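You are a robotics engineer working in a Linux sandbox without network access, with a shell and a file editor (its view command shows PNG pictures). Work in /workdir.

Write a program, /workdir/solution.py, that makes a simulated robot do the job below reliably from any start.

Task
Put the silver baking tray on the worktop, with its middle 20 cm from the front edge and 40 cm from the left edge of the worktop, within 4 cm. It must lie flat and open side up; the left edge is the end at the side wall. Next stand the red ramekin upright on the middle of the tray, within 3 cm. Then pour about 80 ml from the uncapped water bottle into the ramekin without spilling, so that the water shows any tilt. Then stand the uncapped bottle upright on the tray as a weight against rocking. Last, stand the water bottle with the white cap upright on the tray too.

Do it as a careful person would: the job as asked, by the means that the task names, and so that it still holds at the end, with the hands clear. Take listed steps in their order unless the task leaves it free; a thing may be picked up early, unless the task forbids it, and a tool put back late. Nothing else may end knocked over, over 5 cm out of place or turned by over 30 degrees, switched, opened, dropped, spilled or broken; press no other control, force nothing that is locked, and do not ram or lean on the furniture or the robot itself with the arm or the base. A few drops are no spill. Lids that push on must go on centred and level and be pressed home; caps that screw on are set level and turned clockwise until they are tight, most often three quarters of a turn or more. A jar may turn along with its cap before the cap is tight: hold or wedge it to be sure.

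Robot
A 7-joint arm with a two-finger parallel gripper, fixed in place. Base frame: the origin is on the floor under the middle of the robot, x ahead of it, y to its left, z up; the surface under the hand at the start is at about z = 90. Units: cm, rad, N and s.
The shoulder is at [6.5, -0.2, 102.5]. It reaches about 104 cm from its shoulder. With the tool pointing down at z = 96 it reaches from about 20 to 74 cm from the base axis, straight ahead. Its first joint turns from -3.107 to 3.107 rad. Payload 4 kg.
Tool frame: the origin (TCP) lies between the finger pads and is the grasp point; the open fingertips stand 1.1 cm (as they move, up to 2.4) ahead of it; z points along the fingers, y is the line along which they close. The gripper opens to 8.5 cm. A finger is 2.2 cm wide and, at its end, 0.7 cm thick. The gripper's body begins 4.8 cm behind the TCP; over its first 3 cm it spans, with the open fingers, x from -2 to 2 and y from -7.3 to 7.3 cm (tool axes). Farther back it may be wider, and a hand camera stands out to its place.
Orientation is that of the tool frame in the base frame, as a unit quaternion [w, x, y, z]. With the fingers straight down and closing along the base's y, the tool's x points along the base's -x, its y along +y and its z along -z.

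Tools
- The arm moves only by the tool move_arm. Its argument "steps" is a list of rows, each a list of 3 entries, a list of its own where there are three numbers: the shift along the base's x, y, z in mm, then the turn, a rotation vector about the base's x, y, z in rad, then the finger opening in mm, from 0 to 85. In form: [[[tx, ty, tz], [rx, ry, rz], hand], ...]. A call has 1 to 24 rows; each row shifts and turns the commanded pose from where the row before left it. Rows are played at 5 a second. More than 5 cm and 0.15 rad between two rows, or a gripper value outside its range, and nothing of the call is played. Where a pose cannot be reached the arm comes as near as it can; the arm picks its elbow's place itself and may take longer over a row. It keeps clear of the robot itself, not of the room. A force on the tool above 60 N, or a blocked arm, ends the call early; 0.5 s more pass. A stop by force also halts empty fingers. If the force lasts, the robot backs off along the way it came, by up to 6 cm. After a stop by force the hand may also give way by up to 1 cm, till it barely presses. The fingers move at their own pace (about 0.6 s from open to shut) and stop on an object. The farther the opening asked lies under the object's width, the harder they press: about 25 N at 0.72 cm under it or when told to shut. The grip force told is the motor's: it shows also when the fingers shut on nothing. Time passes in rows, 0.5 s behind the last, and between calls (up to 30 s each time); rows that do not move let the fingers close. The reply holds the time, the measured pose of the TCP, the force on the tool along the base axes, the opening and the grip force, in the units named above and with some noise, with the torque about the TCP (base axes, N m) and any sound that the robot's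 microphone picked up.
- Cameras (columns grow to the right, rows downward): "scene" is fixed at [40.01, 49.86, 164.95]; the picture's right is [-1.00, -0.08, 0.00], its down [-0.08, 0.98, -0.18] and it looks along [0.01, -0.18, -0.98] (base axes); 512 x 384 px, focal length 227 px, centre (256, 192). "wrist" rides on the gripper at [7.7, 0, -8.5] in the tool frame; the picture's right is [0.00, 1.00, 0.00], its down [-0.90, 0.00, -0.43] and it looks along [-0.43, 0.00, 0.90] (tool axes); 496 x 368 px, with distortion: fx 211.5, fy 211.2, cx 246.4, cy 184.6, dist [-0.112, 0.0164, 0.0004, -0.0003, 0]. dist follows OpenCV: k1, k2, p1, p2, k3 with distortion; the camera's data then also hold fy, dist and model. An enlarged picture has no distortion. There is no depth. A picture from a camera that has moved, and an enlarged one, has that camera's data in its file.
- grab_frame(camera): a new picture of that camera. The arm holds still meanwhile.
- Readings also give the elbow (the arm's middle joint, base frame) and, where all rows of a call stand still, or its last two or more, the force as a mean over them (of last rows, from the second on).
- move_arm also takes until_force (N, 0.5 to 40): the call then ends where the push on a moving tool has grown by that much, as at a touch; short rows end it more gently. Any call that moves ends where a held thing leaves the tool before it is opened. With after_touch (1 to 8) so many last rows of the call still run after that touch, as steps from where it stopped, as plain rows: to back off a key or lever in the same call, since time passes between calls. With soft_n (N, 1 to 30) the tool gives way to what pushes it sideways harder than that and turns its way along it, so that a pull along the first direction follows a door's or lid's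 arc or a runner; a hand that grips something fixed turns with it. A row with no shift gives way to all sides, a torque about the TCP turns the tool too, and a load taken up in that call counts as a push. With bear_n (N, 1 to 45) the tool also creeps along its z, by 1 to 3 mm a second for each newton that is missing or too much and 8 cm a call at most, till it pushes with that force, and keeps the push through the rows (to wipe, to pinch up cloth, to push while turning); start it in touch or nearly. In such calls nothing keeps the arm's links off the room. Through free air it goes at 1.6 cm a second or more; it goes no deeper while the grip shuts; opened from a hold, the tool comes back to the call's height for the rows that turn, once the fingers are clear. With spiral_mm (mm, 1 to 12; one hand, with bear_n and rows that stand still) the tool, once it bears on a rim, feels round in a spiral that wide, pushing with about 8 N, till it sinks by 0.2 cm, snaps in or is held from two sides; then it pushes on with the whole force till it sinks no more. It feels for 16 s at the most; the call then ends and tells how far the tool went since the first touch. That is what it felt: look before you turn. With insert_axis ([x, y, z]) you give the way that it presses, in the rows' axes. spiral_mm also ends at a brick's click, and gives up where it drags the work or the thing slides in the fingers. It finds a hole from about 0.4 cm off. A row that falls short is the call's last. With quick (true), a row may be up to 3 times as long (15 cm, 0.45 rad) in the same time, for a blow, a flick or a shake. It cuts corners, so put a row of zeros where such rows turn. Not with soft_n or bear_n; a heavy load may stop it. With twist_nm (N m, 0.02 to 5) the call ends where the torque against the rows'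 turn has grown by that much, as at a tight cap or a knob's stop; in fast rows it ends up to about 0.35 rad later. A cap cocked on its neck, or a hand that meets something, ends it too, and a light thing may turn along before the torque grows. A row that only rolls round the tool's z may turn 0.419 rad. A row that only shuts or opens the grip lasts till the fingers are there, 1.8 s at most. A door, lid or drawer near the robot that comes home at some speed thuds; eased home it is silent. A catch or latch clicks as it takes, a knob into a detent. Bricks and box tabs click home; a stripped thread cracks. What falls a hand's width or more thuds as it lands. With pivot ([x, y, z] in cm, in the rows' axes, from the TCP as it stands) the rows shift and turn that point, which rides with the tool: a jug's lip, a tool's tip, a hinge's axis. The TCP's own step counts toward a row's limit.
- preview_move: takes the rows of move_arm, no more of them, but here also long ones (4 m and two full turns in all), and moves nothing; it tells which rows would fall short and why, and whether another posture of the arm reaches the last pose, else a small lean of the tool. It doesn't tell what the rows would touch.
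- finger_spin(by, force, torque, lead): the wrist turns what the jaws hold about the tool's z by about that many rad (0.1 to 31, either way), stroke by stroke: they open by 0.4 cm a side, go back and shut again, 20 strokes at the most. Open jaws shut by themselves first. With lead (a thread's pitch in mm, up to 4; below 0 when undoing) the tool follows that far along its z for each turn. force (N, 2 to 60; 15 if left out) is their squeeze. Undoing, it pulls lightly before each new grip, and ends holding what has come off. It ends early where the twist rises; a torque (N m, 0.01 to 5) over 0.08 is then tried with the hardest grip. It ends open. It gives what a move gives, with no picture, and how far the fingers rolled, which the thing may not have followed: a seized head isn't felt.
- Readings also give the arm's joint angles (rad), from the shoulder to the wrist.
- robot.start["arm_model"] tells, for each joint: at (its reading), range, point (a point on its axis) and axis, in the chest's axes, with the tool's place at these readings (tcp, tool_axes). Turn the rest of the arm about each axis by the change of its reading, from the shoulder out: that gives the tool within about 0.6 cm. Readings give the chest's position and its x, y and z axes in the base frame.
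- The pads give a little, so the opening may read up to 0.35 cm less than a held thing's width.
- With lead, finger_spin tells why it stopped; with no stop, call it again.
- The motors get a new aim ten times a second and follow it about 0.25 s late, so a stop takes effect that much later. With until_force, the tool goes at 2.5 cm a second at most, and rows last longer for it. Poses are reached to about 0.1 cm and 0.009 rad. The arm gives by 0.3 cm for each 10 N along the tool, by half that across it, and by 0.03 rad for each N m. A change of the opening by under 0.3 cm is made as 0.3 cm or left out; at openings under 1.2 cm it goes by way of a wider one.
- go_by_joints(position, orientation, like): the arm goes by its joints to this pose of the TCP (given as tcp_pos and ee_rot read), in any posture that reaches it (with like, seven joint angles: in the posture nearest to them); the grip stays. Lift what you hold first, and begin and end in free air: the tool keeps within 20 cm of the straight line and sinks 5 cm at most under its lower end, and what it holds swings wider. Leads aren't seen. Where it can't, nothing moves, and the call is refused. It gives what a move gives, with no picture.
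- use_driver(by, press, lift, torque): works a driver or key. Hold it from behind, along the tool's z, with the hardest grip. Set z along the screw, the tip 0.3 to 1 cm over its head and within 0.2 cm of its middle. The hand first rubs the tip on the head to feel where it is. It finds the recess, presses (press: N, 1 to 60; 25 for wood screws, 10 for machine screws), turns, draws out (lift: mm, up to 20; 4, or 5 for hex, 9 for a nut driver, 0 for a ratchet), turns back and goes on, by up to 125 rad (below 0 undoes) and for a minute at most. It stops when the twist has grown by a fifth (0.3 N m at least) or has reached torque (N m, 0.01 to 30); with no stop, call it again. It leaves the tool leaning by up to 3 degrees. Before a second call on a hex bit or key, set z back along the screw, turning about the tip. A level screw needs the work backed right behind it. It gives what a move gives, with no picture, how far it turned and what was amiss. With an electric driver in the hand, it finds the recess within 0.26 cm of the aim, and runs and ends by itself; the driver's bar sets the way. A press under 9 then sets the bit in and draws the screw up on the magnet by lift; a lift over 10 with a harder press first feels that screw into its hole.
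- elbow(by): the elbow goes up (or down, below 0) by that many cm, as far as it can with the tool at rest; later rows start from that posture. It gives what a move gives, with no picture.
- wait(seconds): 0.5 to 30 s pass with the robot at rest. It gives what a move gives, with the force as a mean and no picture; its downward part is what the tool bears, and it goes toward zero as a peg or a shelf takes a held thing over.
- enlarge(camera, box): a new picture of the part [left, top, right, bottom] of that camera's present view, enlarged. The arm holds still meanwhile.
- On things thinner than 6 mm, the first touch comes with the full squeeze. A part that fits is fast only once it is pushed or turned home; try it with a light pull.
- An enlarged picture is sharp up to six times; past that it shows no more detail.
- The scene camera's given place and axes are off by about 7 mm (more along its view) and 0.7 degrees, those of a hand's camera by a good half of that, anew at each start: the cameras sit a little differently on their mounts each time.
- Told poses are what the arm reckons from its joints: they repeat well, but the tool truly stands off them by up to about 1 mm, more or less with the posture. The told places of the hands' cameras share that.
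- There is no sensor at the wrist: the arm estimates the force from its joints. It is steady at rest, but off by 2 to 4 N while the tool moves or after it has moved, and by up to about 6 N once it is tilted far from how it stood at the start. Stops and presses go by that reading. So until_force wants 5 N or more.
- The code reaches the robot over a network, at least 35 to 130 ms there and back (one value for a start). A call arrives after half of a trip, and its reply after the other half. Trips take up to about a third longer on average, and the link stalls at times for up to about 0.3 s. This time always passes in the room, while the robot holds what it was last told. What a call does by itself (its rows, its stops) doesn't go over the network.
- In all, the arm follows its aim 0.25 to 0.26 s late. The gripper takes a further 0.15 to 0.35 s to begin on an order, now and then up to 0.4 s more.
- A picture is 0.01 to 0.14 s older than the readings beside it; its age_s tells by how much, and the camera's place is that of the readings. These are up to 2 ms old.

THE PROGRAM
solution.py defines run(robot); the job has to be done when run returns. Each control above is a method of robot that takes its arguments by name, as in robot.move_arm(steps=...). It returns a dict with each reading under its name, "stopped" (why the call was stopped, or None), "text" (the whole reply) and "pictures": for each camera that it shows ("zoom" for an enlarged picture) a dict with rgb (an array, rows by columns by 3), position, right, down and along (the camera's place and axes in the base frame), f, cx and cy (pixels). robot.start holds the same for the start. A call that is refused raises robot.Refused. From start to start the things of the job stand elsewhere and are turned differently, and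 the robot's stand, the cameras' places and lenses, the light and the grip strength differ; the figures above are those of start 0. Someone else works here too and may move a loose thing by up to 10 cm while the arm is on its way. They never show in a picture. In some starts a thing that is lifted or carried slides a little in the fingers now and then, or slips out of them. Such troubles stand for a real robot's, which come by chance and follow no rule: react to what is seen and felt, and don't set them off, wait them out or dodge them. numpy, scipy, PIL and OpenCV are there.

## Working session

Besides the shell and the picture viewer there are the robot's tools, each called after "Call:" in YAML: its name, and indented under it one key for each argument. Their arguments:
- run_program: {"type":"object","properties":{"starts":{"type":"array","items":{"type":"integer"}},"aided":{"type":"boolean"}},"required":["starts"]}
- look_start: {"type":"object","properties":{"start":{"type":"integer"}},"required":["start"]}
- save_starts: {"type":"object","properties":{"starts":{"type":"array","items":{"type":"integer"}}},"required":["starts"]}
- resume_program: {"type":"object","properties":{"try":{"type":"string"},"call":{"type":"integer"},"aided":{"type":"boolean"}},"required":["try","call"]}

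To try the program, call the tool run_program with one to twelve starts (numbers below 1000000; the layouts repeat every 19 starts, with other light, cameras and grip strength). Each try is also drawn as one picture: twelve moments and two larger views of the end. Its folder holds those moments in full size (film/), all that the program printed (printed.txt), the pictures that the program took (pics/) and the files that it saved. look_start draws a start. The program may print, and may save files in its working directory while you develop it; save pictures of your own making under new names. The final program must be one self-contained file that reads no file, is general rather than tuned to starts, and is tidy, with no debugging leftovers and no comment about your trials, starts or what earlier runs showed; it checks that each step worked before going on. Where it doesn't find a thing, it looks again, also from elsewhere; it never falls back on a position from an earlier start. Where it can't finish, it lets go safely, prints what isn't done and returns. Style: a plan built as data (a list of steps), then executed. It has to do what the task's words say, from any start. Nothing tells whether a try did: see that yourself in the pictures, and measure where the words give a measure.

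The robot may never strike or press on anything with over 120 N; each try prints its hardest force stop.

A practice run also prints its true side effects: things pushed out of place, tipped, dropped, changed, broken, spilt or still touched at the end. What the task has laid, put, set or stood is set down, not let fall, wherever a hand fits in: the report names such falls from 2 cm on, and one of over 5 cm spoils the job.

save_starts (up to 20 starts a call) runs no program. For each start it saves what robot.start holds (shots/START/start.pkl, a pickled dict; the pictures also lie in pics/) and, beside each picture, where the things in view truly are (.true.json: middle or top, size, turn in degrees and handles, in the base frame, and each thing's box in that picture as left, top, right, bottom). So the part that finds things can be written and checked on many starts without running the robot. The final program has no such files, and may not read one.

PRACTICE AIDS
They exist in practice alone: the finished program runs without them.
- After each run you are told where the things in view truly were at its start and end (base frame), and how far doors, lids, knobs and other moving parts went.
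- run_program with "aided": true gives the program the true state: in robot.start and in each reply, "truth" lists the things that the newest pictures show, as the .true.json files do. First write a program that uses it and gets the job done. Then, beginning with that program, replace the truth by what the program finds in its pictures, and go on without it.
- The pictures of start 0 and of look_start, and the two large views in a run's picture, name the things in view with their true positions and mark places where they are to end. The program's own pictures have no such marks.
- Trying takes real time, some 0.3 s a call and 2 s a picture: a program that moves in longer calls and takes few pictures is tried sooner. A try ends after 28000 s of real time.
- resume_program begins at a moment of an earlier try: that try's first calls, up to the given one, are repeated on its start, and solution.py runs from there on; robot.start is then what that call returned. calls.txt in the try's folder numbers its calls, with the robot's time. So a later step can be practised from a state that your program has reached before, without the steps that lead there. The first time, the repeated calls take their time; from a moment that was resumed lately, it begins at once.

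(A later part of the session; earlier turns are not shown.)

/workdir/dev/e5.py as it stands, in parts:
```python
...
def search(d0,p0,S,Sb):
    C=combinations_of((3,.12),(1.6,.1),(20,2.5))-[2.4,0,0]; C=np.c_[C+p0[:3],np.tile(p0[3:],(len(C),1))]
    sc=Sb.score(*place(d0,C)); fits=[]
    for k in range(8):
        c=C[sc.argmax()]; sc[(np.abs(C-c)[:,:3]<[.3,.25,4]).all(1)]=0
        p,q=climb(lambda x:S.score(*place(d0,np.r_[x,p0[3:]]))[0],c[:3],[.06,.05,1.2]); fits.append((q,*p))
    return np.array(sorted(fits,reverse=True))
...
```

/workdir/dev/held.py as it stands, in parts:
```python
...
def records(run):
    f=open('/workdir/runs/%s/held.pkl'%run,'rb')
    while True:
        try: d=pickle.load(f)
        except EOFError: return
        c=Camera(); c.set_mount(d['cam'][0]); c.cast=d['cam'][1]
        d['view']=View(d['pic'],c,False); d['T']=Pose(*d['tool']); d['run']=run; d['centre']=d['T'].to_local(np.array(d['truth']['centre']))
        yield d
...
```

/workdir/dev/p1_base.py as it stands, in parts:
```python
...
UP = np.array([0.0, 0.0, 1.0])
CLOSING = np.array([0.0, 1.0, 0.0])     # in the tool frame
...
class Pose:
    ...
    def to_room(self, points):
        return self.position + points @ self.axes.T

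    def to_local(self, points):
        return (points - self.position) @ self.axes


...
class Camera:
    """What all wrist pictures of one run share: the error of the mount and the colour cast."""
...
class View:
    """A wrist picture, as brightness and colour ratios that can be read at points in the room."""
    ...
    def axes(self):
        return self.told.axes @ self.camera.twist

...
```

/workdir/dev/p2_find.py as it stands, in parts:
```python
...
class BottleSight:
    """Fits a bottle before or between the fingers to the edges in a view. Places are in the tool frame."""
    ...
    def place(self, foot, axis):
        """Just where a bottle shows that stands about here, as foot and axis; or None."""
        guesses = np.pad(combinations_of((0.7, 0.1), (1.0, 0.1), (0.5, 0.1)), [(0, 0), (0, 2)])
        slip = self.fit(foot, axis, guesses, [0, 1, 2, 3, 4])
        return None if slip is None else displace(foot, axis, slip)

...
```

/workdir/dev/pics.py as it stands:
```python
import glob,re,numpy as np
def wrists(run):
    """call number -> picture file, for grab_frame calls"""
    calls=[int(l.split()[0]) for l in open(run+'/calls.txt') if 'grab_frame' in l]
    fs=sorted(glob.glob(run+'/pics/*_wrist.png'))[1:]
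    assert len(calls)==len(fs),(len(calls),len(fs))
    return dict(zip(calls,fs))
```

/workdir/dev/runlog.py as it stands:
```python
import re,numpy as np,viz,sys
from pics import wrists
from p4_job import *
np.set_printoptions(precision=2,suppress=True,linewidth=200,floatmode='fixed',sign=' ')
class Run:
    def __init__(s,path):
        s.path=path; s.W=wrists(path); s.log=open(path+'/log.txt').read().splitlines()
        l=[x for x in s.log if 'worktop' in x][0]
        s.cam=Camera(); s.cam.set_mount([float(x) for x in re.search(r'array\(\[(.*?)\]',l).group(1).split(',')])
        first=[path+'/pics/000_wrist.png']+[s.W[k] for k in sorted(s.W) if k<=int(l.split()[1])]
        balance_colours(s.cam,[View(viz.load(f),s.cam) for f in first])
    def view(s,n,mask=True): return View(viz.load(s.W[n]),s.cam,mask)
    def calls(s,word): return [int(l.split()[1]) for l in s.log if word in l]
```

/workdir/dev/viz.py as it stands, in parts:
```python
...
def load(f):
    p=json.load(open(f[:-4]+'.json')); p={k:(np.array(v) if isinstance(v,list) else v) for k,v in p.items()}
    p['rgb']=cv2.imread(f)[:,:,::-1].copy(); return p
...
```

```bash
cd /workdir; sed -n 1,330p dev/p4_job.py
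```

```text
from p3_arm import *  #DEV


# ---------------------------------------------------------------- water

SLICE = 0.02
SLICE_HEIGHTS = np.arange(0.15, BOTTLE_HEIGHT, SLICE)
SLICE_RADII = np.interp(SLICE_HEIGHTS, *BOTTLE_PROFILE.T) - BOTTLE_WALL
HEAD = 0.3      # the water stands about this high over the lip when the stream dies down


def volume_at(level):
    """The ml in an upright bottle that is filled to this height."""
    return float(np.interp(level, SLICE_HEIGHTS, np.cumsum(np.pi * SLICE_RADII ** 2) * SLICE))


def tilt_that_keeps(volume):
    """The tilt at which the bottle runs down to this many ml."""
    tilts = np.radians(np.arange(95.0, 20.0, -0.25))[:, None]
    surface = ((BOTTLE_HEIGHT - SLICE_HEIGHTS) * np.cos(tilts) + HEAD) / np.sin(tilts) - SLICE_RADII[-1]
    fill = np.clip(surface / SLICE_RADII, -1, 1)
    kept = (SLICE_RADII ** 2 * (np.arccos(-fill) + fill * np.sqrt(1 - fill ** 2))).sum(1) * SLICE
    return float(np.degrees(np.interp(volume, kept, tilts[:, 0])))


# ---------------------------------------------------------------- the workplace

class Scene:
    """Where the worktop and the things on it were last seen."""

    def __init__(self):
        self.inward = self.along = self.front = self.left = None
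        self.tray = self.tray_azimuth = None
        self.feet = {}          # "ramekin", "uncapped", "capped"
        self.views = []

    def set_front_edge(self, inward, front):
        self.inward, self.along, self.front = inward, np.cross(inward, UP), front

    def point(self, along, inward, height=0.0):
        """The point so far to the robot's right, behind the front edge and above the worktop."""
        return self.along * along + self.inward * (self.front + inward) + UP * (WORKTOP + height)

    @property
    def tray_goal(self):
        return self.point(self.left + TRAY_FROM_LEFT, TRAY_FROM_FRONT)

    def set_tray(self, middle, azimuth):
        """Keeps the long side's direction that points to the right."""
        self.tray = middle
        self.tray_azimuth = azimuth_of(heading(azimuth) * np.sign(heading(azimuth) @ self.along))

    def tray_point(self, along, across):
        """A point of the tray's floor."""
        return self.tray + along * heading(self.tray_azimuth) + across * heading(self.tray_azimuth + 90) + UP * TRAY_FLOOR

    def on_tray(self, point, margin):
        along, across = ((point - self.tray) @ heading(self.tray_azimuth + a) for a in (0, 90))
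        return abs(along) < TRAY_LENGTH / 2 - margin and abs(across) < TRAY_WIDTH / 2 - margin

    def grounded(self, point):
        return flat(point) + UP * (WORKTOP + TRAY_FLOOR * self.on_tray(point, 2.0))

    def obstacles(self, *but):
        return [(foot, *((RAMEKIN_RADIUS, RAMEKIN_HEIGHT) if name == "ramekin" else (BOTTLE_RADIUS, BOTTLE_HEIGHT + 0.4)))
                for name, foot in self.feet.items() if name not in but]

    def locate(self, views):
        """Find all the things in these views; returns what is missing, or None."""
        middle = self.point(10, 15)
        tray = find_tray(views, middle, 50)
        if tray is None:
            return "the tray"
        self.set_tray(*tray)
        ramekin = find_ramekin(views, middle, 55)
        if ramekin is None:
            return "the ramekin"
        bottles = [self.grounded(foot) for foot in find_bottles(views, middle, 55)]
        caps = np.array([cap_brightness(views, foot) for foot in bottles])
        if len(bottles) != 2 or not (caps.max() > 0.2 and caps.max() - caps.min() > 0.15):
            return "the two bottles"
        self.feet = {"ramekin": self.grounded(ramekin),
                     "uncapped": bottles[caps.argmin()], "capped": bottles[caps.argmax()]}
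        self.views = views
        return None

    def confirm(self, name, view):
        """Look closely at a thing; it must stand about where it was seen before."""
        foot = self.feet[name]
        found = [find_ramekin([view], foot, 4)] if name == "ramekin" else find_bottles([view], foot, 4, least=0.3)
        found = [place for place in found if place is not None and length(place - foot) < 2.0]
        if not found:
            raise Trouble(f"the {name} one is no longer where it was")
        LOG('  confirm', name, found[0] - foot, find_ramekin.dbg if name == 'ramekin' else find_bottles.dbg[0])  #DEV
        self.feet[name] = found[0]

    def free_spots(self, name):
        """Places of bare worktop near a thing, out of the tray's way and apart from the others."""
        plane = grid(self.grounded(self.feet[name]) * [1, 1, 0] + UP * WORKTOP, 36, 1.0)
        bare = ndimage.minimum_filter(np.nan_to_num(mosaic(self.views, woodness, plane)), 11) > 0.6
        bare &= (plane - self.tray_goal) @ self.along > TRAY_LENGTH / 2 + 7
        for foot, _, _ in self.obstacles(name):
            bare &= length(flat(plane - foot)) > 13
        spots = plane[::3, ::3][bare[::3, ::3]]
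        return list(spots[np.argsort(length(spots - self.feet[name]))][:8])


@dataclass
class Load:
    """A thing in the fingers."""
    name: str
    foot: np.ndarray        # in the tool frame
    pitch: float            # the tool's pitch at which the thing is upright
    way: list               # (foot, azimuth) of the places it was carried through
    marks: np.ndarray = None    # where a bottle's ring and line show, in the tool frame

    def pose(self, foot, azimuth, tilt=0.0):
        """The tool's pose that puts the thing's foot here."""
        axes = tool_axes(azimuth, self.pitch + tilt)
        return Pose(foot - axes @ self.foot, axes)

    @property
    def axis(self):
        return tool_axes(0.0, self.pitch)[2]

    @property
    def spheres(self):
        if self.name == "ramekin":
            return np.array([[*(self.foot + 2 * self.axis), RAMEKIN_RADIUS]])
        return np.array([[*(self.foot + height * self.axis), BOTTLE_RADIUS] for height in range(2, 19, 4)])


class Job:
    """The robot at the worktop: what it knows, what it holds and what it can do."""

    def __init__(self, robot):
        self.robot, self.arm, self.camera, self.scene = robot, Arm(robot), Camera(), Scene()
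        self.first_view = View(robot.start["pictures"]["wrist"], self.camera)
        lens, tool = self.first_view.told, self.arm.pose
        self.tool_from_lens = Pose(lens.to_local(tool.position), lens.axes.T @ tool.axes)
        self.load = None
        self.way_out = []           # poses by which the empty hand backs away from a thing
        self.full_ml = self.left_ml = None
        self.tilt_offset = 0.0      # how much more tilt than reckoned the bottle has needed
        self.tilt_doubt = 0.0       # by how much that may be too high

    # ---- looking

    def look(self, mask_hand=True):
        return View(self.robot.grab_frame(camera="wrist")["pictures"]["wrist"], self.camera, mask_hand)

    def views_from(self, poses):
        for pose in poses:
            try:
                self.arm.travel(pose)
            except Trouble as trouble:
                print("Skipped a view:", trouble)
            else:
                yield self.look()

    def lookouts(self, *places):
        """Poses from (to the right, behind the edge, height, turned to the left, pitch)."""
        facing = azimuth_of(self.scene.inward)
        return [Pose(self.scene.point(*place[:3]), tool_axes(facing + place[3], place[4])) for place in places]

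    def find_worktop(self):
        arm, scene = self.arm, self.scene
        middle = flat(arm.pose.position) + UP * WORKTOP
        views = [self.first_view]
        arm.follow(arm.pose.moved(UP * max(SAFE_HEIGHT + 4 - arm.pose.position[2], 0)))
        balance_colours(self.camera, views)
        around = self.views_from(Pose(32 * heading(a) + UP * (WORKTOP + 36), tool_axes(a, 62))
                                 for a in azimuth_of(middle) + np.array([0, 35, -35, 70, -70]))
        while not (edge := find_front_edge(views, middle)):
            if (view := next(around, None)) is None:
                raise Trouble("the worktop's front edge is not in sight")
            views.append(view)
            balance_colours(self.camera, views)
        scene.set_front_edge(*edge)
        middle = scene.point(0, 15)
        views += self.views_from(self.lookouts(FROM_THE_RIGHT, FROM_ABOVE))
        for view in self.views_from(self.lookouts(*TO_THE_LEFT)):
            views.append(view)
            balance_colours(self.camera, views)
            calibrate(self.camera, views, middle)
            overhead = [v for v in views if (v.position - scene.point(0, 0)) @ scene.inward > 0]
            scene.set_front_edge(*(find_front_edge(overhead, middle) or edge))
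            scene.left = find_left_edge(overhead, middle, scene.inward, scene.front)
            if scene.left is not None:
                LOG('worktop', scene.point(scene.left, 0), azimuth_of(scene.inward), self.camera.dbg)  #DEV
                return
        raise Trouble("the worktop's left edge is not in sight")

    def survey(self):
        """Find the things afresh, from more places until all of them are seen."""
        views, missing = [], "anything"
        for view in self.views_from(self.lookouts(FROM_ABOVE, FROM_THE_RIGHT, *FROM_ELSEWHERE)):
            views = views[-2:] + [view]
            if len(views) > 1 and (missing := self.scene.locate(views)) is None:
                LOG('survey', len(views), 'tray', self.scene.tray[:2], round(self.scene.tray_azimuth, 1), *[f[:2] for f in self.scene.feet.values()], np.array(find_bottles.dbg))  #DEV
                return
            LOG('  survey misses', missing) if len(views) > 1 else 0  #DEV
        raise Trouble(f"could not find {missing}")

    # ---- choosing a way

    def easiest(self, options, what):
        """Of (choice, poses, spheres, obstacles), the first choice with the most room for hand and joints."""
        best, best_ease = None, 0
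        for choice, poses, spheres, obstacles in options:
            room = min(clearance(poses, spheres, obstacles) / 3.0, 1)
            if room < 0.1 or room <= best_ease:
                continue
            margin = min(self.arm.posture(pose)[1] for pose in poses[::max(len(poses) // 3, 1)] + poses[-1:])
            ease = room * np.clip(margin / 0.3, 0, 1)
            if ease > best_ease:
                best, best_ease = choice, ease
            if best_ease == 1:
                break
        if best is None:
            raise Blocked(f"there is no room to {what}")
        LOG('  chose', what, '%.2f' % best_ease)  #DEV
        return best

    def perch(self, pose):
        """A pose at safe height over this one, drawn toward the robot if it would be out of reach."""
        for pull in (0, 5, 10, 15):
            above = Pose(flat(pose.position) - pull * heading(azimuth_of(pose.position)) + UP * SAFE_HEIGHT, pose.axes)
            if self.arm.posture(above)[1] > 0.1:
                break
        return above

    def withdraw(self):
        """Open the fingers and take the hand away to a safe height."""
        if self.way_out:
            self.arm.grip(OPEN if self.arm.opening > HALF_OPEN else HALF_OPEN)
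            self.load = None
            self.arm.follow(self.way_out[0], speed=7)
            self.arm.opening = OPEN
            self.arm.follow(*self.way_out[1:])
        self.way_out = []

    # ---- gripping by a wall from above: tray and ramekin

    def from_above(self, grip):
        return [grip.moved(UP * 9), self.perch(grip)]

    def pinch(self, grip, thickness):
        """Come down astride a thin wall and shut the fingers on it."""
        self.way_out = self.from_above(grip)
        self.arm.opening = HALF_OPEN
        self.arm.follow(grip.moved(UP * 9), grip.moved(UP * 4.5), speed=12)
        if self.arm.play([grip], 2.5, 10.0, until_force=10):
            raise Trouble("the fingers met something on their way down")
        gap, _ = self.arm.grip(0)
        LOG('  pinch', gap)  #DEV
        if not thickness[0] < gap < thickness[1]:
            raise Trouble("the fingers did not shut on the wall")

    def slide_tray(self):
        """Pinch the front rim and slide the tray to its place: held there, it cannot be lifted flat."""
        scene, arm = self.scene, self.arm

        def rim_pose(middle, azimuth, offset):
            grip = middle + offset * heading(azimuth) - (TRAY_WIDTH / 2 - 0.5) * heading(azimuth + 90) + UP * 3.0
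            return Pose(grip, tool_axes(azimuth + 180, 90))

        def options():
            square = azimuth_of(scene.along)
            shift = scene.tray_goal - scene.tray
            riding = [name for name, foot in scene.feet.items() if scene.on_tray(foot, 2.0)]
            for offset in (0, -4, 4, -8):
                grip = rim_pose(scene.tray, scene.tray_azimuth, offset)
                if clearance([grip, *self.from_above(grip)], hand_spheres(HALF_OPEN), scene.obstacles()) < 0.5:
                    continue
                rim = grip.to_local(scene.tray + UP + tray_outline(scene.tray_azimuth, -0.3))
                spheres = np.vstack([np.c_[rim, np.full(len(rim), 0.5)], hand_spheres(0)])
                for first in (scene.along * (shift @ scene.along), shift / 2, scene.inward * (shift @ scene.inward)):
                    way = [grip, rim_pose(scene.tray + first, square, offset), rim_pose(scene.tray_goal, square, offset)]
                    yield way, way, spheres, scene.obstacles(*riding)

        try:
            self.easiest(options(), "slide the tray")
        except Blocked:
            nearest = min(scene.feet, key=lambda name: length(scene.feet[name] - (scene.tray + scene.tray_goal) / 2))
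            return self.set_aside(nearest)
        arm.travel(self.perch(rim_pose(scene.tray, scene.tray_azimuth, 0)))
        seen = find_tray([self.look()], scene.tray, 3)
        if seen is None or length(seen[0] - scene.tray) > 2.0:
            raise Trouble("the tray is no longer where it was")
        LOG('  confirm tray', seen[0] - scene.tray, find_tray.dbg)  #DEV
        scene.set_tray(*seen)
        grip, *way = self.easiest(options(), "slide the tray")
        self.pinch(grip, (0.5, 1.8))
        try:
            arm.follow(*(pose.moved(UP * 0.3) for pose in (grip, *way)), way[-1], speed=7, spin=12)
        finally:
            self.way_out = self.from_above(arm.pose)
        self.withdraw()

    def take_ramekin(self):
        scene = self.scene

        def wall_pose(azimuth, side):
            axes = tool_axes(azimuth, 90)
            return Pose(scene.feet["ramekin"] + side * (RAMEKIN_RADIUS - 0.3) * axes[:, 1] + UP * 3.8, axes)

        def options():
            for swing in (90, 60, 120, 30, 0, -30, -60, -90):
                for side in (-1, 1):
                    choice = azimuth_of(scene.inward) + swing, side
                    grip = wall_pose(*choice)
                    yield choice, [grip, *self.from_above(grip)], hand_spheres(HALF_OPEN), scene.obstacles("ramekin")

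        choice = self.easiest(options(), "grip the ramekin")
        self.arm.travel(self.perch(wall_pose(*choice)))
        scene.confirm("ramekin", self.look())
        self.way_out = self.from_above(wall_pose(*choice))
        self.arm.follow(self.way_out[0])
        scene.confirm("ramekin", self.look())
        self.pinch(wall_pose(*choice), (0.4, 1.4))
        self.lift("ramekin", choice[0], 90.0)

    # ---- gripping from the side: bottles

    def from_the_side(self, grip):
        """The way out from a grip on a bottle: straight back, then up."""
        azimuth = azimuth_of(grip.axes[:, 2])
        back = grip.moved(-12 * heading(azimuth) + UP)
        return [grip.moved(-6 * heading(azimuth)), back,
```

```bash
cd /workdir; sed -n 331,800p dev/p4_job.py
```

```text
                Pose(flat(back.position) + UP * SAFE_HEIGHT, tool_axes(azimuth, 32))]

    def take_bottle(self, name):
        """Come up to a bottle in short steps, looking after each whether it still stands there."""
        scene, arm = self.scene, self.arm
        upright = tool_axes(0.0, BOTTLE_GRIP_PITCH)
        lens = upright @ self.tool_from_lens.to_local(self.camera.shift)
        short = np.clip(6.5 + lens[0], 0.0, 0.8)    # from 6.5 cm on, the camera has a fair view of the label

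        def side_way(azimuth):
            grip = Pose(scene.feet[name] + UP * BOTTLE_GRIP_HEIGHT - short * heading(azimuth),
                        tool_axes(azimuth, BOTTLE_GRIP_PITCH))
            return [grip, *self.from_the_side(grip)]

        azimuths = side_azimuths(scene.feet[name])
        azimuth = self.easiest(((a, side_way(a), hand_spheres(OPEN), scene.obstacles(name)) for a in azimuths),
                               f"grip the {name} bottle")
        arm.travel(side_way(azimuth)[-1])
        scene.confirm(name, self.look())
        self.way_out = side_way(azimuth)[-2:]
        arm.follow(self.way_out[0], speed=12)
        for distance in (9.0, 6.0):
            scene.confirm(name, self.look())
            arm.follow(side_way(azimuth)[0].moved(-distance * heading(azimuth)), speed=8)
        scene.confirm(name, self.look())
        for distance in (4.0, 2.0, 0.0):
            arm.follow(side_way(azimuth)[0].moved(-distance * heading(azimuth)), speed=6)
            self.pin_bottle(name)
        self.squeeze_bottle()
        self.lift(name, azimuth, BOTTLE_GRIP_PITCH)

    def pin_bottle(self, name):
        """The marks of a bottle that stands close before the fingers or between them."""
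        sight = self.look_at_bottle()
        marks = sight.pin(sight.tool.to_local(self.scene.feet[name]), UP @ sight.tool.axes)
        LOG('  pin', np.array(sight.dbg), None if marks is None else sight.tool.to_room(marks[0]) - self.scene.feet[name] - NECK_RING[0] * UP); self.sight = sight  #DEV
        if marks is None:
            raise Trouble(f"the {name} bottle is no longer before the fingers")
        return marks

    def squeeze_bottle(self):
        """Find the opening that holds the bottle firmly and does not crush it."""
        opening = 57.0
        for _ in range(TRIES):
            gap, force = self.arm.grip(opening)
            LOG('  grip', round(opening, 1), gap, force)  #DEV
            if not 5.4 < gap < 6.6:
                break
            if abs(force - BOTTLE_GRIP_FORCE) < 3:
                return
            self.arm.grip(opening + 5)      # the fingers make no small steps
            opening += (force - BOTTLE_GRIP_FORCE) / 3.8
        raise Trouble("the fingers got no firm hold of the bottle")

    def look_at_bottle(self):
        view, mount = self.look(mask_hand=False), self.tool_from_lens
        return BottleMarks(view, Pose(view.told.to_room(mount.position), view.told.axes @ mount.axes))

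    def check_hold(self):
        """See whether the bottle has slid or turned in the fingers, and allow for it; returns the sight."""
        load, sight = self.load, self.look_at_bottle()
        slip = sight.slip(load.marks, load.axis)
        if slip is None:
            LOG('! lost', np.array(sight.dbg)); HELD(self, sight)  #DEV
            raise HoldLost("the bottle is not where it should be in the fingers")
        turned, shift = slip
        lean = np.degrees(Rotation.from_matrix(turned).as_rotvec() @ CLOSING)
        load.foot, load.marks = turned @ load.foot + shift, load.marks @ turned.T + shift
        load.pitch += lean
        if lean or shift.any():
            self.tilt_doubt = max(self.tilt_doubt, min(abs(lean) + 5 * length(shift), 2.5))
        LOG('! slip' if lean or shift.any() else '  hold', np.array(sight.dbg)); HELD(self, sight)  #DEV
        return sight

    # ---- carrying

    def lift(self, name, azimuth, pitch):
        foot = self.scene.feet[name]
        load = Load(name, self.arm.pose.to_local(foot), pitch, [(foot + UP * LIFT, azimuth)])
        if name != "ramekin":
            load.marks = self.pin_bottle(name)
            load.foot[1] = 0.0      # the fingers have centred it
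            self.tilt_offset, self.tilt_doubt = 0.0, 1.5
            self.load = load; HELD(self, self.sight, True)  #DEV
        self.load = load
        self.carry_to(*load.way[0])

    def carry_options(self, foot, azimuth, afterwards=()):
        """Ways to bring the load's foot over this place: straight, or round by one side."""
        load, (start, start_azimuth) = self.load, self.load.way[-1]
        end = flat(foot) + UP * (WORKTOP + LIFT)
        spheres = np.vstack([hand_spheres(self.arm.opening), load.spheres])
        sideways = heading(azimuth_of(end - start) + 90)
        for detour in (0, 5, -5, 10, -10, 15, -15):
            way = [((start + end) / 2 + detour * sideways, (start_azimuth + azimuth) / 2), (end, azimuth)]
            poses = [load.pose(*place) for place in load.way[-1:] + way]
            yield way, poses + list(afterwards), spheres, self.scene.obstacles(load.name)

    def carry_to(self, foot, azimuth):
        """Take the load there. A bottle goes in short legs, and is raised again where it has slid down."""
        load, arm = self.load, self.arm
        if load.marks is None:
            arm.follow(load.pose(foot, azimuth), speed=8, spin=20)
            return
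        for _ in range(20):
            here, there = arm.pose.to_room(load.foot), load.pose(foot, azimuth)
            if length(there.position - arm.pose.position) < 0.4 and length(turn_between(there.axes, arm.pose.axes)) < 0.02:
                return
            facing = azimuth_of(arm.pose.axes[:, 2])
            part = 0.0 if here[2] < foot[2] - 1.0 else 1 / np.ceil(length(foot - here) / 9 + 1e-6)
            leg = flat(here + part * (foot - here)) + UP * foot[2]
            arm.follow(load.pose(leg, facing + part * ((azimuth - facing + 180) % 360 - 180)), speed=8, spin=20)
            try:
                self.check_hold()
            except HoldLost:
                arm.follow(arm.pose.moved(UP * 2.0), speed=5)   # a bottle that drags sits askew in the fingers
                self.check_hold()
        raise HoldLost("the bottle keeps sliding in the fingers")

    def carry(self, way):
        for place in way:
            self.carry_to(*place)
            self.load.way.append(place)

    def set_down(self):
        """Lower the load straight down till it stands, and take the hand away."""
        load, arm = self.load, self.arm
        foot = self.scene.grounded(arm.pose.to_room(load.foot))
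        down = arm.pose.moved(foot - arm.pose.to_room(load.foot))
        for force in (6, 8, 10):
            before = arm.pose.position[2]
            touched = arm.feel(down.moved(-UP * 1.5), force)
            if not touched or arm.pose.position[2] < down.position[2] + 0.5 or before - arm.pose.position[2] < 0.4:
                break
        LOG('  set down', force, arm.pose.position - down.position, arm.reading['contact_force'])  #DEV
        self.scene.feet[load.name] = foot
        self.way_out = self.from_above(arm.pose) if load.name == "ramekin" else self.from_the_side(arm.pose)
        self.withdraw()

    def bring(self, name, spots):
        """Stand a thing on the first of these spots that can be reached with ease."""
        if self.load is None:
            self.take_ramekin() if name == "ramekin" else self.take_bottle(name)
        load, obstacles = self.load, self.scene.obstacles(name)

        def options():
            for spot in spots:
                for azimuth in [load.way[-1][1]] if name == "ramekin" else side_azimuths(spot):
                    down = load.pose(spot, azimuth)
                    way_out = self.from_above(down) if name == "ramekin" else self.from_the_side(down)
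                    hand = hand_spheres(HALF_OPEN if name == "ramekin" else OPEN)
                    if clearance([down, *way_out], hand, obstacles) > 1.0 and self.arm.posture(way_out[-2])[1] > 0.1:
                        yield from self.carry_options(spot, azimuth, [down])

        self.carry(self.easiest(options(), f"set down the {name} one"))
        self.set_down()

    def set_aside(self, name):
        self.bring(name, self.scene.free_spots(name))

    def let_go(self, trouble):
        """Take the load back the way it came or, if it is not held well, stand it down on the spot."""
        load, reading = self.load, self.arm.reading
        if load is None:
            self.withdraw()
        elif reading["grasp_force"] < 3 or reading["finger_gap"] < 0.3:
            self.way_out = (self.from_above if load.name == "ramekin" else self.from_the_side)(self.arm.pose)
            self.withdraw()
        elif isinstance(trouble, HoldLost):
            self.set_down()
        else:
            try:
                self.carry(load.way[::-1])
            except Trouble as more_trouble:
                self.let_go(HoldLost(more_trouble))
            else:
                self.set_down()

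    # ---- pouring

    def pouring_pose(self, azimuth, tilt):
        """The lip comes over the ramekin as the bottle tilts, as low as the bottle's side allows."""
        ramekin, ahead, t = self.scene.feet["ramekin"], heading(azimuth), np.radians(tilt)
        axis, under = ahead * np.sin(t) + UP * np.cos(t), ahead * np.cos(t) - UP * np.sin(t)
        side = SLICE_HEIGHTS[:, None] * axis + (SLICE_RADII[:, None] + 0.2) * under
        foot = -(np.interp(tilt, [0, 55], [10.0, 0.7]) + side[-1] @ ahead)
        floor = np.interp(foot + side @ ahead, [-RAMEKIN_RADIUS - 2.5, -RAMEKIN_RADIUS - 0.7],
                          [WORKTOP + np.interp(tilt, [0, 40], [LIFT, TRAY_HEIGHT + 0.6]), ramekin[2] + RAMEKIN_HEIGHT + 0.8])
        return self.load.pose(flat(ramekin) + foot * ahead + UP * (floor - side[:, 2]).max(), azimuth, tilt)

    def tilt(self, azimuth, start, end, rate):
        """Tilt the bottle from start to end at rate (degrees/s)."""
        count = int(np.ceil(abs(end - start) / rate * ROWS_A_SECOND))
        tilts = np.linspace(start, end, count + 1)[1:]
        self.arm.follow(*(self.pouring_pose(azimuth, tilt) for tilt in tilts), speed=20, spin=40)

    def gauge(self):
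        """The ml in the bottle, which is held upright."""
        self.arm.wait(1.5)
        sight = self.check_hold()
        axis = sight.tool.axes @ self.load.axis
        level = water_level(sight.view, sight.tool.to_room(self.load.marks[0]) - NECK_RING[0] * axis, axis)
        LOG('  level %.2f' % level, '%.0f ml' % volume_at(level), '%.0f/%.0f' % (1e4 * water_level.dbg[1].max(), 1e4 * water_level.dbg[1][abs(water_level.dbg[0] - level) > .4].max()))  #DEV
        return volume_at(level)

    @property
    def poured_ml(self):
        return 0.0 if self.full_ml is None else self.full_ml - self.left_ml

    def pour_once(self, azimuth):
        """Tilt as far as the missing water needs, less what is in doubt; then gauge the bottle."""
        arm, load, feet = self.arm, self.load, self.scene.feet
        if -load.foot @ load.axis > BOTTLE_GRIP_HEIGHT + 2.0 or abs(load.pitch - BOTTLE_GRIP_PITCH) > 7:
            raise Trouble("the bottle has slid too far to pour from it")
        try:
            self.tilt(azimuth, 0, 45, 20)
            seen = find_far_rim(self.check_hold().view, feet["ramekin"])
            LOG('  ramekin', None if seen is None else seen - feet["ramekin"], find_far_rim.dbg)  #DEV
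            if seen is None:
                raise Trouble("the ramekin is not under the bottle's mouth")
            feet["ramekin"] = seen
            brink = tilt_that_keeps(self.left_ml) + self.tilt_offset - 7
            self.tilt(azimuth, 45, brink, 10)
            self.check_hold()
            final = tilt_that_keeps(self.full_ml - WATER_ML) + self.tilt_offset - self.tilt_doubt
            LOG('  pour az %.0f doubt %.1f brink %.1f final %.1f' % (azimuth, self.tilt_doubt, brink, final))  #DEV
            self.tilt(azimuth, brink, final, 2.5)
            WATCH(self)  #DEV
            arm.wait(5)
        finally:
            axis = arm.pose.axes @ load.axis
            now = np.degrees(np.arctan2(axis @ heading(azimuth), axis[2]))
            self.tilt(azimuth, now, min(now, 55) - 1, 15)
            arm.wait(1)
            self.tilt(azimuth, min(now, 55) - 1, 0, 20)
        self.tilt_doubt, before = 0.0, self.left_ml
        self.left_ml = min(self.gauge(), before)
        self.tilt_offset = final - tilt_that_keeps(self.left_ml) + (0.5 if before - self.left_ml < 3 else 0.0)
        LOG('poured %.1f offset %.1f' % (self.poured_ml, self.tilt_offset))  #DEV

    def pour(self):
        """Pour short of the mark, gauge the bottle, and top up by what that tells."""
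        scene, arm = self.scene, self.arm
        if self.load is None:
            self.take_bottle("uncapped")
        self.left_ml = self.gauge()
        self.full_ml = self.full_ml or self.left_ml

        def options():
            for azimuth in side_azimuths(scene.feet["ramekin"], 52):
                poses = [self.pouring_pose(azimuth, tilt) for tilt in range(0, 90, 12)]
                if clearance(poses, hand_spheres(arm.opening), scene.obstacles("uncapped")) > 1.0:
                    yield from self.carry_options(poses[0].to_room(self.load.foot), azimuth)

        way = self.easiest(options(), "pour")
        self.carry(way)
        for _ in range(TRIES + 1):
            if enough_water(self):
                return
            self.pour_once(way[-1][1])
        raise Trouble("too little water came out")


def side_azimuths(point, off_radial=60):
    """Directions for a level hand at this point; the arm reaches best across its own radius."""
    return azimuth_of(point) + off_radial + np.array([0, -7, 7, -14, 14, -22, 22, -30, 30, -40])


# ---------------------------------------------------------------- the plan

# Lookouts: to the robot's right, behind the front edge, above the worktop, turned to the left, pitch
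FROM_ABOVE = (2, 3, 37, 0, 64)
FROM_THE_RIGHT = (34, -17, 28, 15, 28)
FROM_ELSEWHERE = [(42, -3, 28, 43, 32), (20, 3, 36, -10, 58), (14, -8, 32, 20, 48), (-14, 6, 34, 0, 60)]
TO_THE_LEFT = [(-13, 9, 32, 65, 58), (-25, 6, 34, 40, 60), (-32, 10, 30, 80, 55)]


def tray_in_place(job):
    return length(job.scene.tray - job.scene.tray_goal) < 2.5


def ramekin_in_place(job):
    return length(flat(job.scene.feet["ramekin"] - job.scene.tray)) < 2.0


def enough_water(job):
    return job.poured_ml > WATER_ML - 6


def stands_on_tray(name):
    return lambda job: job.load is None and job.scene.on_tray(job.scene.feet[name], 4.0)


def stand_ramekin(job):
    job.bring("ramekin", [job.scene.tray_point(0, 0)])


def stand_on_tray(name, *spots):
    return lambda job: job.bring(name, [job.scene.tray_point(*spot) for spot in spots])


@dataclass
class Step:
    words: str
    do: callable
    done: callable


PLAN = [
    Step("put the tray in its place", Job.slide_tray, tray_in_place),
    Step("stand the ramekin on the middle of the tray", stand_ramekin, ramekin_in_place),
    Step(f"pour {WATER_ML:.0f} ml into the ramekin", Job.pour, enough_water),
    Step("stand the uncapped bottle on the tray",
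         stand_on_tray("uncapped", (11.5, 6), (-11.5, -5), (-11.5, 5), (11.5, -6)), stands_on_tray("uncapped")),
    Step("stand the capped bottle on the tray",
         stand_on_tray("capped", (12, -6), (-11.5, -5), (11.5, 6), (-11.5, 5)), stands_on_tray("capped")),
]


def run(robot):
    """Do the first step that is not done, look again, and so on till all of them hold."""
    robot = SPY(robot)  #DEV
    job, undone, tries = Job(robot), PLAN, {step.words: 0 for step in PLAN}
    try:
        job.find_worktop()
        while True:
            if job.load is None:
                job.survey()
            undone = [step for step in PLAN if not step.done(job)]
            if not undone or tries[undone[0].words] == TRIES:
                break
            tries[undone[0].words] += 1
            LOG(undone[0].words)  #DEV
            try:
                undone[0].do(job)
            except Trouble as trouble:
                print(f"Trying again to {undone[0].words}: {trouble}")
                job.let_go(trouble)
    except Trouble as trouble:
        print("Giving up:", trouble)
    FINAL(job)  #DEV
    for step in undone:
        print("Not done:", step.words)
```

```bash
cd /workdir; cat dev/w3.py; cat dev/held.py; cat dev/e8.py; cat dev/plan_sim.py; grep -h "level" runs/0{18,19,22,24,25}*/log.txt | awk '{print $3,$4,$5,$6,$7}' | head -50; ls runs | tail -30
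```

```text
from runlog import *
import glob
r=Run('/workdir/runs/025_start65')
for f,t in zip(sorted(glob.glob('/workdir/runs/026_start65/pics/*_zoom.png')),(72,74,76,78,79,80,81)):
    for g in (f,f.replace(f[-12:-9],'%03d'%(int(f[-12:-9])-1)).replace('zoom','wrist')):
        v=View(viz.load(g),r.cam,False); print(t,ramekin_water(v,np.array([23.7,42.9,90.4])),np.array(ramekin_water.dbg))
import pickle,glob,sys
sys.path.insert(0,'/workdir/dev')
from p4_job import *
np.set_printoptions(precision=2,suppress=True,linewidth=200,floatmode='fixed',sign=' ')
def records(run):
    f=open('/workdir/runs/%s/held.pkl'%run,'rb')
    while True:
        try: d=pickle.load(f)
        except EOFError: return
        c=Camera(); c.set_mount(d['cam'][0]); c.cast=d['cam'][1]
        d['view']=View(d['pic'],c,False); d['T']=Pose(*d['tool']); d['run']=run; d['centre']=d['T'].to_local(np.array(d['truth']['centre']))
        yield d
def grips(runs):
    out=[]
    for r in runs:
        for d in records(r):
            if d['first']: out.append([])
            out[-1].append(d)
    return out
RUNS=[p.split('/')[-2] for p in sorted(glob.glob('/workdir/runs/*/held.pkl')) if '023_' not in p]
from held import *
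import warnings,time,e3; warnings.simplefilter('ignore')
from multiprocessing import Pool
def one(g):
    d0=g[0]; cap=d0['name']=='capped'; ax=tool_axes(0.,15.)[2]; S=BottleSight(d0['view'],d0['T'],cap); seen=S.place(d0['foot'],ax); out=[]
    F=np.array([ax,np.cross(CLOSING,ax),CLOSING]); off=d0['centre']-d0['foot']-9.65*ax
    lv=water_level(d0['view'],d0['T'].to_room(seen[0]),d0['T'].axes@seen[1])
    print(d0['run'],d0['name'],'pin %.2f'%S.dbg,F@(seen[0]+9.65*seen[1]-d0['centre']),np.degrees(F@seen[1])[1:],'level %.2f %.0f'%(lv,volume_at(lv)))
    for d in g[1:]:
        if length(d['centre']-d0['centre'])<.2 and d['n']%4: continue
        t=time.time(); S=BottleSight(d['view'],d['T'],cap); s=S.slip(*seen); t=time.time()-t
        if s is None: out.append((S.dbg,9,9,9,t,'%s %d LOST'%(d['run'],d['n']))); continue
        f,a=displace(d0['foot'],ax,s); err=F@(d['centre']-off-f-9.65*a); tilt=np.degrees(np.arccos(min(1,(d['T'].axes@a)[2])))
        out.append((S.dbg,*err[:2],tilt-d['truth']['tilt'],t,'%s %s %d %s'%(d['run'],d['name'][:3],d['n'],s[[0,1,3]])))
    return out
if __name__=='__main__':
    R=sum(Pool(2).map(one,grips(sys.argv[1:] or RUNS),1),[]); A=np.array([r[:5] for r in R]); bad=(np.abs(A[:,1:4])>[.3,.3,2]).any(1)
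    print(len(R),'bad',bad.sum(),'score',np.percentile(A[:,0],[0,5,50]),'tilt',np.percentile(A[:,3],[0,5,50,95,100]),'time',A[:,4].mean())
    for r,b in zip(R,bad):
        if b: print(r[-1],np.array(r[:4]))
# offline check of the planner (no physics): true places, perfect moves
import sys,os,pickle; sys.path.insert(0,'/workdir/dev')
import devlog; LOGS=[]; devlog.LOG=lambda *a: LOGS.append(' '.join(map(str,a))); devlog.HELD=lambda *a:0
import p1_base
if 'PITCH' in os.environ: p1_base.BOTTLE_GRIP_PITCH=float(os.environ['PITCH'])
import p4_job; from p4_job import *
from data import *
class FakeRobot:
    class Refused(Exception): pass
    def __init__(s,start): s.start=start
class FakeArm(Arm):
    worst=9
    def travel(s,pose):
        m=s.posture(pose)[1]
        if m<0: raise Trouble('no way')
        s.pose=pose
    def play(s,poses,speed,spin,**k):
        for p in (poses[len(poses)//2],poses[-1]):
            m=s.posture(p)[1]
            if m<s.worst: s.worst=m; s.worst_at=sys._getframe(2).f_code.co_name
        s.pose=poses[-1]
    def feel(s,pose,force): s.pose=pose.moved(UP*1.5); return True
    def grip(s,o): s.opening=o; return (1.0,25) if o==0 else (6.0,18)
    def wait(s,t): pass
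class FakeJob(Job):
    def look(s): return None
    def check_hold(s,*a,**k): return None
    def gauge(s): return 388 if s.full_ml is None else s.left_ml
    def pour_once(s,az):
        for a,b in((0,45),(45,82),(82,0)): s.tilt(az,a,b,30)
        s.left_ml=308
    def lift(s,name,azimuth,pitch):
        foot=s.scene.feet[name]; s.load=Load(name,s.arm.pose.to_local(foot),pitch,[(foot,azimuth)]); s.carry([(foot+UP*LIFT,azimuth)])
    def survey(s): pass
    def pin_bottle(s,n): pass
Scene.confirm=lambda *a,**k: True
p4_job.find_tray=lambda v,near,reach:(near,JOB.scene.tray_azimuth); p4_job.find_tray.dbg=0
def setup(s,D,rng=None):
    global JOB
    j=JOB=FakeJob(FakeRobot(D['start'])); j.arm.__class__=FakeArm; sc=j.scene; c=corner(D)
    sc.set_front_edge(V,c@V); sc.left=c@U
    sc.set_tray(flat(true(D,'baking tray')[0])+UP*90,-45.)
    b=true(D,'water bottle'); sc.feet={'ramekin':flat(true(D,'ramekin')[0])+UP*90,'uncapped':flat(b[0])+UP*90,'capped':flat(b[1])+UP*90}
    import cal; cm=cal.cam(s,D); sc.views=[View(D[k]['pic'],cm) for k in('over','b1')]
    return j
def go(j,before=None):
    n=0
    while n<12:
        un=[st for st in PLAN if not st.done(j)]
        if not un: return 'ok %d'%n
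        n+=1
        if before: before(j,PLAN.index(un[0]))
        try:
            slid=un[0] is PLAN[0]; feet=dict(j.scene.feet)
            p4_job.attempt(j,un[0]) if hasattr(p4_job,'attempt') else un[0].do(j)
            if slid and all(feet[k] is j.scene.feet[k] for k in feet): j.scene.set_tray(j.scene.tray_goal,-45.)
        except Trouble as t: return 'FAIL %s: %s'%(un[0].words[:20],t)
    return 'FAIL loop'
if __name__=='__main__':
    for s,D in sets():
        LOGS.clear(); j=setup(s,D); r=go(j)
        print(s,r,'margin %.2f'%j.arm.worst,j.arm.worst_at,' '.join(l.split()[-1] for l in LOGS if 'chose' in l))
level 14.52 388 ml 285/19
level 14.52 388 ml 279/24
level 14.52 388 ml 295/21
level 14.50 388 ml 290/19
level 14.50 388 ml 263/20
level 14.52 388 ml 282/16
level 14.56 389 ml 256/23
level 14.56 389 ml 212/19
level 14.48 387 ml 300/14
level 14.48 387 ml 301/18
level 14.52 388 ml 264/21
level 14.42 386 ml 287/14
level 14.44 386 ml 286/16
level 14.44 386 ml 280/13
level 14.44 386 ml 294/16
level 14.44 386 ml 294/16
level 14.50 388 ml 240/38
level 14.50 388 ml 229/41
level 14.52 388 ml 260/37
level 14.48 387 ml 259/38
level 14.48 387 ml 262/39
level 14.52 388 ml 277/21
level 12.30 329 ml 274/83
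level 11.56 308 ml 195/66
level 14.44 386 ml 92/37
level 14.80 396 ml 286/15
level 14.44 386 ml 274/12
level 12.10 323 ml 234/85
level 12.22 326 ml 254/107
level 12.18 325 ml 253/92
level 12.64 338 ml 278/44
level 12.64 338 ml 272/56
level 13.30 356 ml 231/86
level 14.38 385 ml 188/9
level 11.84 316 ml 213/55
level 11.32 302 ml 212/59
level 14.50 388 ml 286/21
level 12.02 321 ml 255/101
level 11.30 301 ml 196/93
level 14.44 386 ml 207/10
level 12.10 323 ml 217/89
level 11.30 301 ml 160/76
level 14.44 386 ml 206/27
level 12.74 340 ml 321/38
level 13.16 352 ml 322/42
level 12.88 344 ml 321/46
level 12.74 340 ml 311/14
level 12.02 321 ml 127/56
level 11.44 305 ml 146/53
016_start55
016_start56
017_start45
017_start51
018_start57
019_start58
019_start59
019_start60
019_start61
019_start62
019_start63
020_start63
021_start63
022_start58
022_start59
022_start60
022_start61
022_start62
022_start64
023_start58
023_start61
024_start58
025_start59
025_start60
025_start65
025_start66
025_start67
025_start68
026_start65
027_start65grep: runs/018*/log.txt: No such file or directory
```

```bash
cd /workdir; cat dev/runlog.py; cat dev/showlog.py; python3 dev/showlog.py runs/025_start67 110 200; cat dev/resume.py
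```

```text
import re,numpy as np,viz,sys
from pics import wrists
from p4_job import *
np.set_printoptions(precision=2,suppress=True,linewidth=200,floatmode='fixed',sign=' ')
class Run:
        s.path=path; s.W=wrists(path); s.log=open(path+'/log.txt').read().splitlines()
        l=[x for x in s.log if 'worktop' in x][0]
        s.cam=Camera(); s.cam.set_mount([float(x) for x in re.search(r'array\(\[(.*?)\]',l).group(1).split(',')])
        first=[path+'/pics/000_wrist.png']+[s.W[k] for k in sorted(s.W) if k<=int(l.split()[1])]
        balance_colours(s.cam,[View(viz.load(f),s.cam) for f in first])
    def view(s,n,mask=True): return View(viz.load(s.W[n]),s.cam,mask)
    def calls(s,word): return [int(l.split()[1]) for l in s.log if word in l]
import sys,re
"""compact log: joins hold/slip lines with their true-est line"""
L=open(sys.argv[1]+'/log.txt').read().splitlines(); lo=int(sys.argv[2]) if len(sys.argv)>2 else 0; hi=int(sys.argv[3]) if len(sys.argv)>3 else 10**6
out=[]
for l in L:
    n=int(l.split()[1])
    if not lo<=n<=hi or 'confirm' in l or 'chose' in l or 'pin [' in l and 'None' not in l: continue
    l=re.sub(r'\s+',' ',l).replace('[ ','[').replace(' ]',']')
    if 'true-est' in l: out[-1]+=' |'+l.split('true-est')[1].replace('grip h','h')
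    else: out.append(l)
print('\n'.join(out))
 232 110 true move water bottle [39.6 41.6 103.7] -> [39.6 41.6 100.] tilt 0 tcp [25.97 23.34 127.03]
 240 112 survey 2 tray [27.24 45.41] -44.7 [27.05 45.43] [39.7 41.83] [62.85 4.19] [0.64 0.62]
 240 112 stand the capped bottle on the tray
 249 122 pin [0.89 -0.01] None
 269 129 survey 2 tray [27.23 45.4] -44.7 [27.07 45.48] [39.68 41.87] [62.82 4.26] [0.64 0.62]
 269 129 stand the capped bottle on the tray
 279 139 pin [0.91 -0.01] None
 299 146 survey 2 tray [27.26 45.38] -44.7 [27.09 45.39] [39.75 41.8] [62.81 4.18] [0.66 0.61]
 299 146 stand the capped bottle on the tray
 309 156 pin [0.85 -0.06] None
 329 163 survey 2 tray [27.21 45.39] -44.7 [27.08 45.43] [39.68 41.85] [62.78 4.15] [0.65 0.62]
 329 163 stand the capped bottle on the tray
 339 173 pin [0.92 -0.01] None
 359 180 survey 2 tray [27.19 45.38] -44.6 [27.09 45.42] [39.65 41.85] [62.79 4.19] [0.64 0.64]
 359 180 stand the capped bottle on the tray
 371 194 pin [0.96 0.02] None
import sys; sys.path.insert(0,'/workdir/dev')
from p4_job import *
import pickle
def resumed(robot,opening):
    st=dict(robot.start)
    D=pickle.load(open('/workdir/runs/015_start44/data.pkl','rb'))['start']
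    st.setdefault('arm_model',D['arm_model']); st['pictures']=D['pictures']
    class R:
        start=st; Refused=robot.Refused
        def __getattr__(s,k): return getattr(robot,k)
    job=Job(R()); job.arm.opening=float(opening); return job
```

```bash
cd /workdir; cat > dev/e9.py <<'E'
# place() on the approach pictures, with right and wrong priors
from runlog import *
import warnings,pickle; warnings.simplefilter('ignore')
from multiprocessing import Pool
D=pickle.load(open('/workdir/runs/015_start44/data.pkl','rb'))['start']
def mount(path):
    import json
    v=View(viz.load(path+'/pics/000_wrist.png'),Camera()); 
    # told mount: from the held records
    from held import records
    d=next(records(path.split('/')[-1])); lens=d['view'].told; T=d['T']
    return Pose(lens.to_local(T.position),lens.axes.T@T.axes)
def one(path):
    r=Run(path); M=mount(path); feet={}; name=None; out=[]
    for l in r.log:
        w=l.split(); n=int(w[1])
        if w[2]=='survey' and 'tray' in l:
            a=[np.array([float(x) for x in g.split()]) for g in re.findall(r'\[(.*?)\]',l)]; feet={'uncapped':np.r_[a[2],90],'capped':np.r_[a[3],90]}
        if w[2]=='confirm' and w[3] in feet:
            name=w[3]; feet[name]=feet[name]+[float(x) for x in re.search(r'\[(.*?)\]',l).group(1).split()]
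        if w[2]=='pin':
            v=r.view(n,False); T=Pose(v.told.to_room(M.position),v.told.axes@M.axes); S=BottleSight(v,T,name=='capped')
            f=T.to_local(feet[name]); ax=UP@T.axes; p=S.place(f,ax); q=S.dbg
            F=np.array([ax,np.cross(CLOSING,ax),CLOSING]); qs=[]
            for sh in([0,3,0],[0,-3,0],[0,0,2.5],[0,-6,0],[0,0,6]):
                S.place(f+np.array(sh)@F,ax); qs.append(S.dbg)
            out.append('%s %d %s d %.1f q %.2f %s wrong %s'%(path[-7:],n,name[:3],(f+9*ax)[2],q,None if p is None else np.r_[F@(p[0]+14*p[1]-f-14*ax),np.degrees(F@p[1])[1:]],np.array(qs)))
    return out
if __name__=='__main__':
    for o in Pool(2).map(one,['/workdir/runs/025_start%d'%s for s in(65,67)],1): print('\n'.join(o))
E
time python3 dev/e9.py
```

```text
start65 53 unc d 4.2 q 0.76 [ 0.25  0.14  0.02  0.16  0.97] wrong [ 0.36  0.45  0.23  0.39  0.26]
start65 55 unc d 2.1 q 0.73 [ 0.26  0.19  0.07  0.23 -0.52] wrong [ 0.34  0.41  0.24  0.31  0.28]
start65 57 unc d 0.3 q 0.70 [ 0.25  0.26  0.07  0.06 -0.94] wrong [ 0.32  0.37  0.26  0.38  0.28]
start65 61 unc d 0.3 q 0.73 [ 0.25  0.13  0.17  0.22 -0.49] wrong [ 0.31  0.40  0.27  0.37  0.28]
start65 120 cap d 4.1 q 0.71 [ 0.30  0.04 -0.02  0.25 -0.18] wrong [ 0.26  0.39  0.26  0.33  0.25]
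start65 122 cap d 2.2 q 0.69 [ 0.31  0.08 -0.02  0.17 -0.47] wrong [ 0.28  0.38  0.25  0.29  0.28]
start65 124 cap d 0.2 q 0.66 [ 0.32  0.15  0.07  0.29 -0.10] wrong [ 0.31  0.33  0.29  0.31  0.25]
start65 128 cap d 0.3 q 0.70 [ 0.29  0.05  0.17  0.06 -0.32] wrong [ 0.31  0.35  0.28  0.28  0.29]
start67 57 unc d 4.1 q 0.76 [ 0.06 -0.09 -0.06  0.32  0.20] wrong [ 0.33  0.41  0.24  0.41  0.24]
start67 59 unc d 2.2 q 0.72 [ 0.05 -0.06 -0.06 -0.13  0.23] wrong [ 0.35  0.38  0.29  0.39  0.26]
start67 61 unc d 0.3 q 0.69 [ 0.04 -0.04 -0.10  0.02 -0.08] wrong [ 0.32  0.37  0.30  0.35  0.28]
start67 65 unc d 0.3 q 0.74 [ 0.04 -0.13 -0.11  0.26 -0.17] wrong [ 0.31  0.40  0.31  0.36  0.30]
start67 122 cap d 4.2 q 0.72 [ 0.06 -0.18  0.11  1.22 -0.88] wrong [ 0.33  0.38  0.28  0.34  0.27]
start67 139 cap d 4.1 q 0.72 [ 0.09 -0.13  0.07  1.20 -0.41] wrong [ 0.29  0.37  0.28  0.36  0.28]
start67 156 cap d 4.1 q 0.72 [ 0.06 -0.17  0.06  1.03 -0.38] wrong [ 0.29  0.36  0.27  0.35  0.28]
start67 173 cap d 4.1 q 0.73 [ 0.05 -0.17  0.03  1.18 -0.52] wrong [ 0.32  0.37  0.27  0.34  0.26]
start67 190 cap d 4.1 q 0.71 [ 0.06 -0.19  0.06  0.92 -0.46] wrong [ 0.29  0.36  0.28  0.35  0.27]
start67 192 cap d 2.2 q 0.71 [ 0.05 -0.18  0.06  0.85 -0.19] wrong [ 0.31  0.38  0.30  0.31  0.29]
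start67 194 cap d 0.3 q 0.68 [ 0.04 -0.12  0.04  0.21 -0.37] wrong [ 0.31  0.39  0.27  0.29  0.31]
real	0m44.521s
user	1m14.063s
sys	0m2.289s
```

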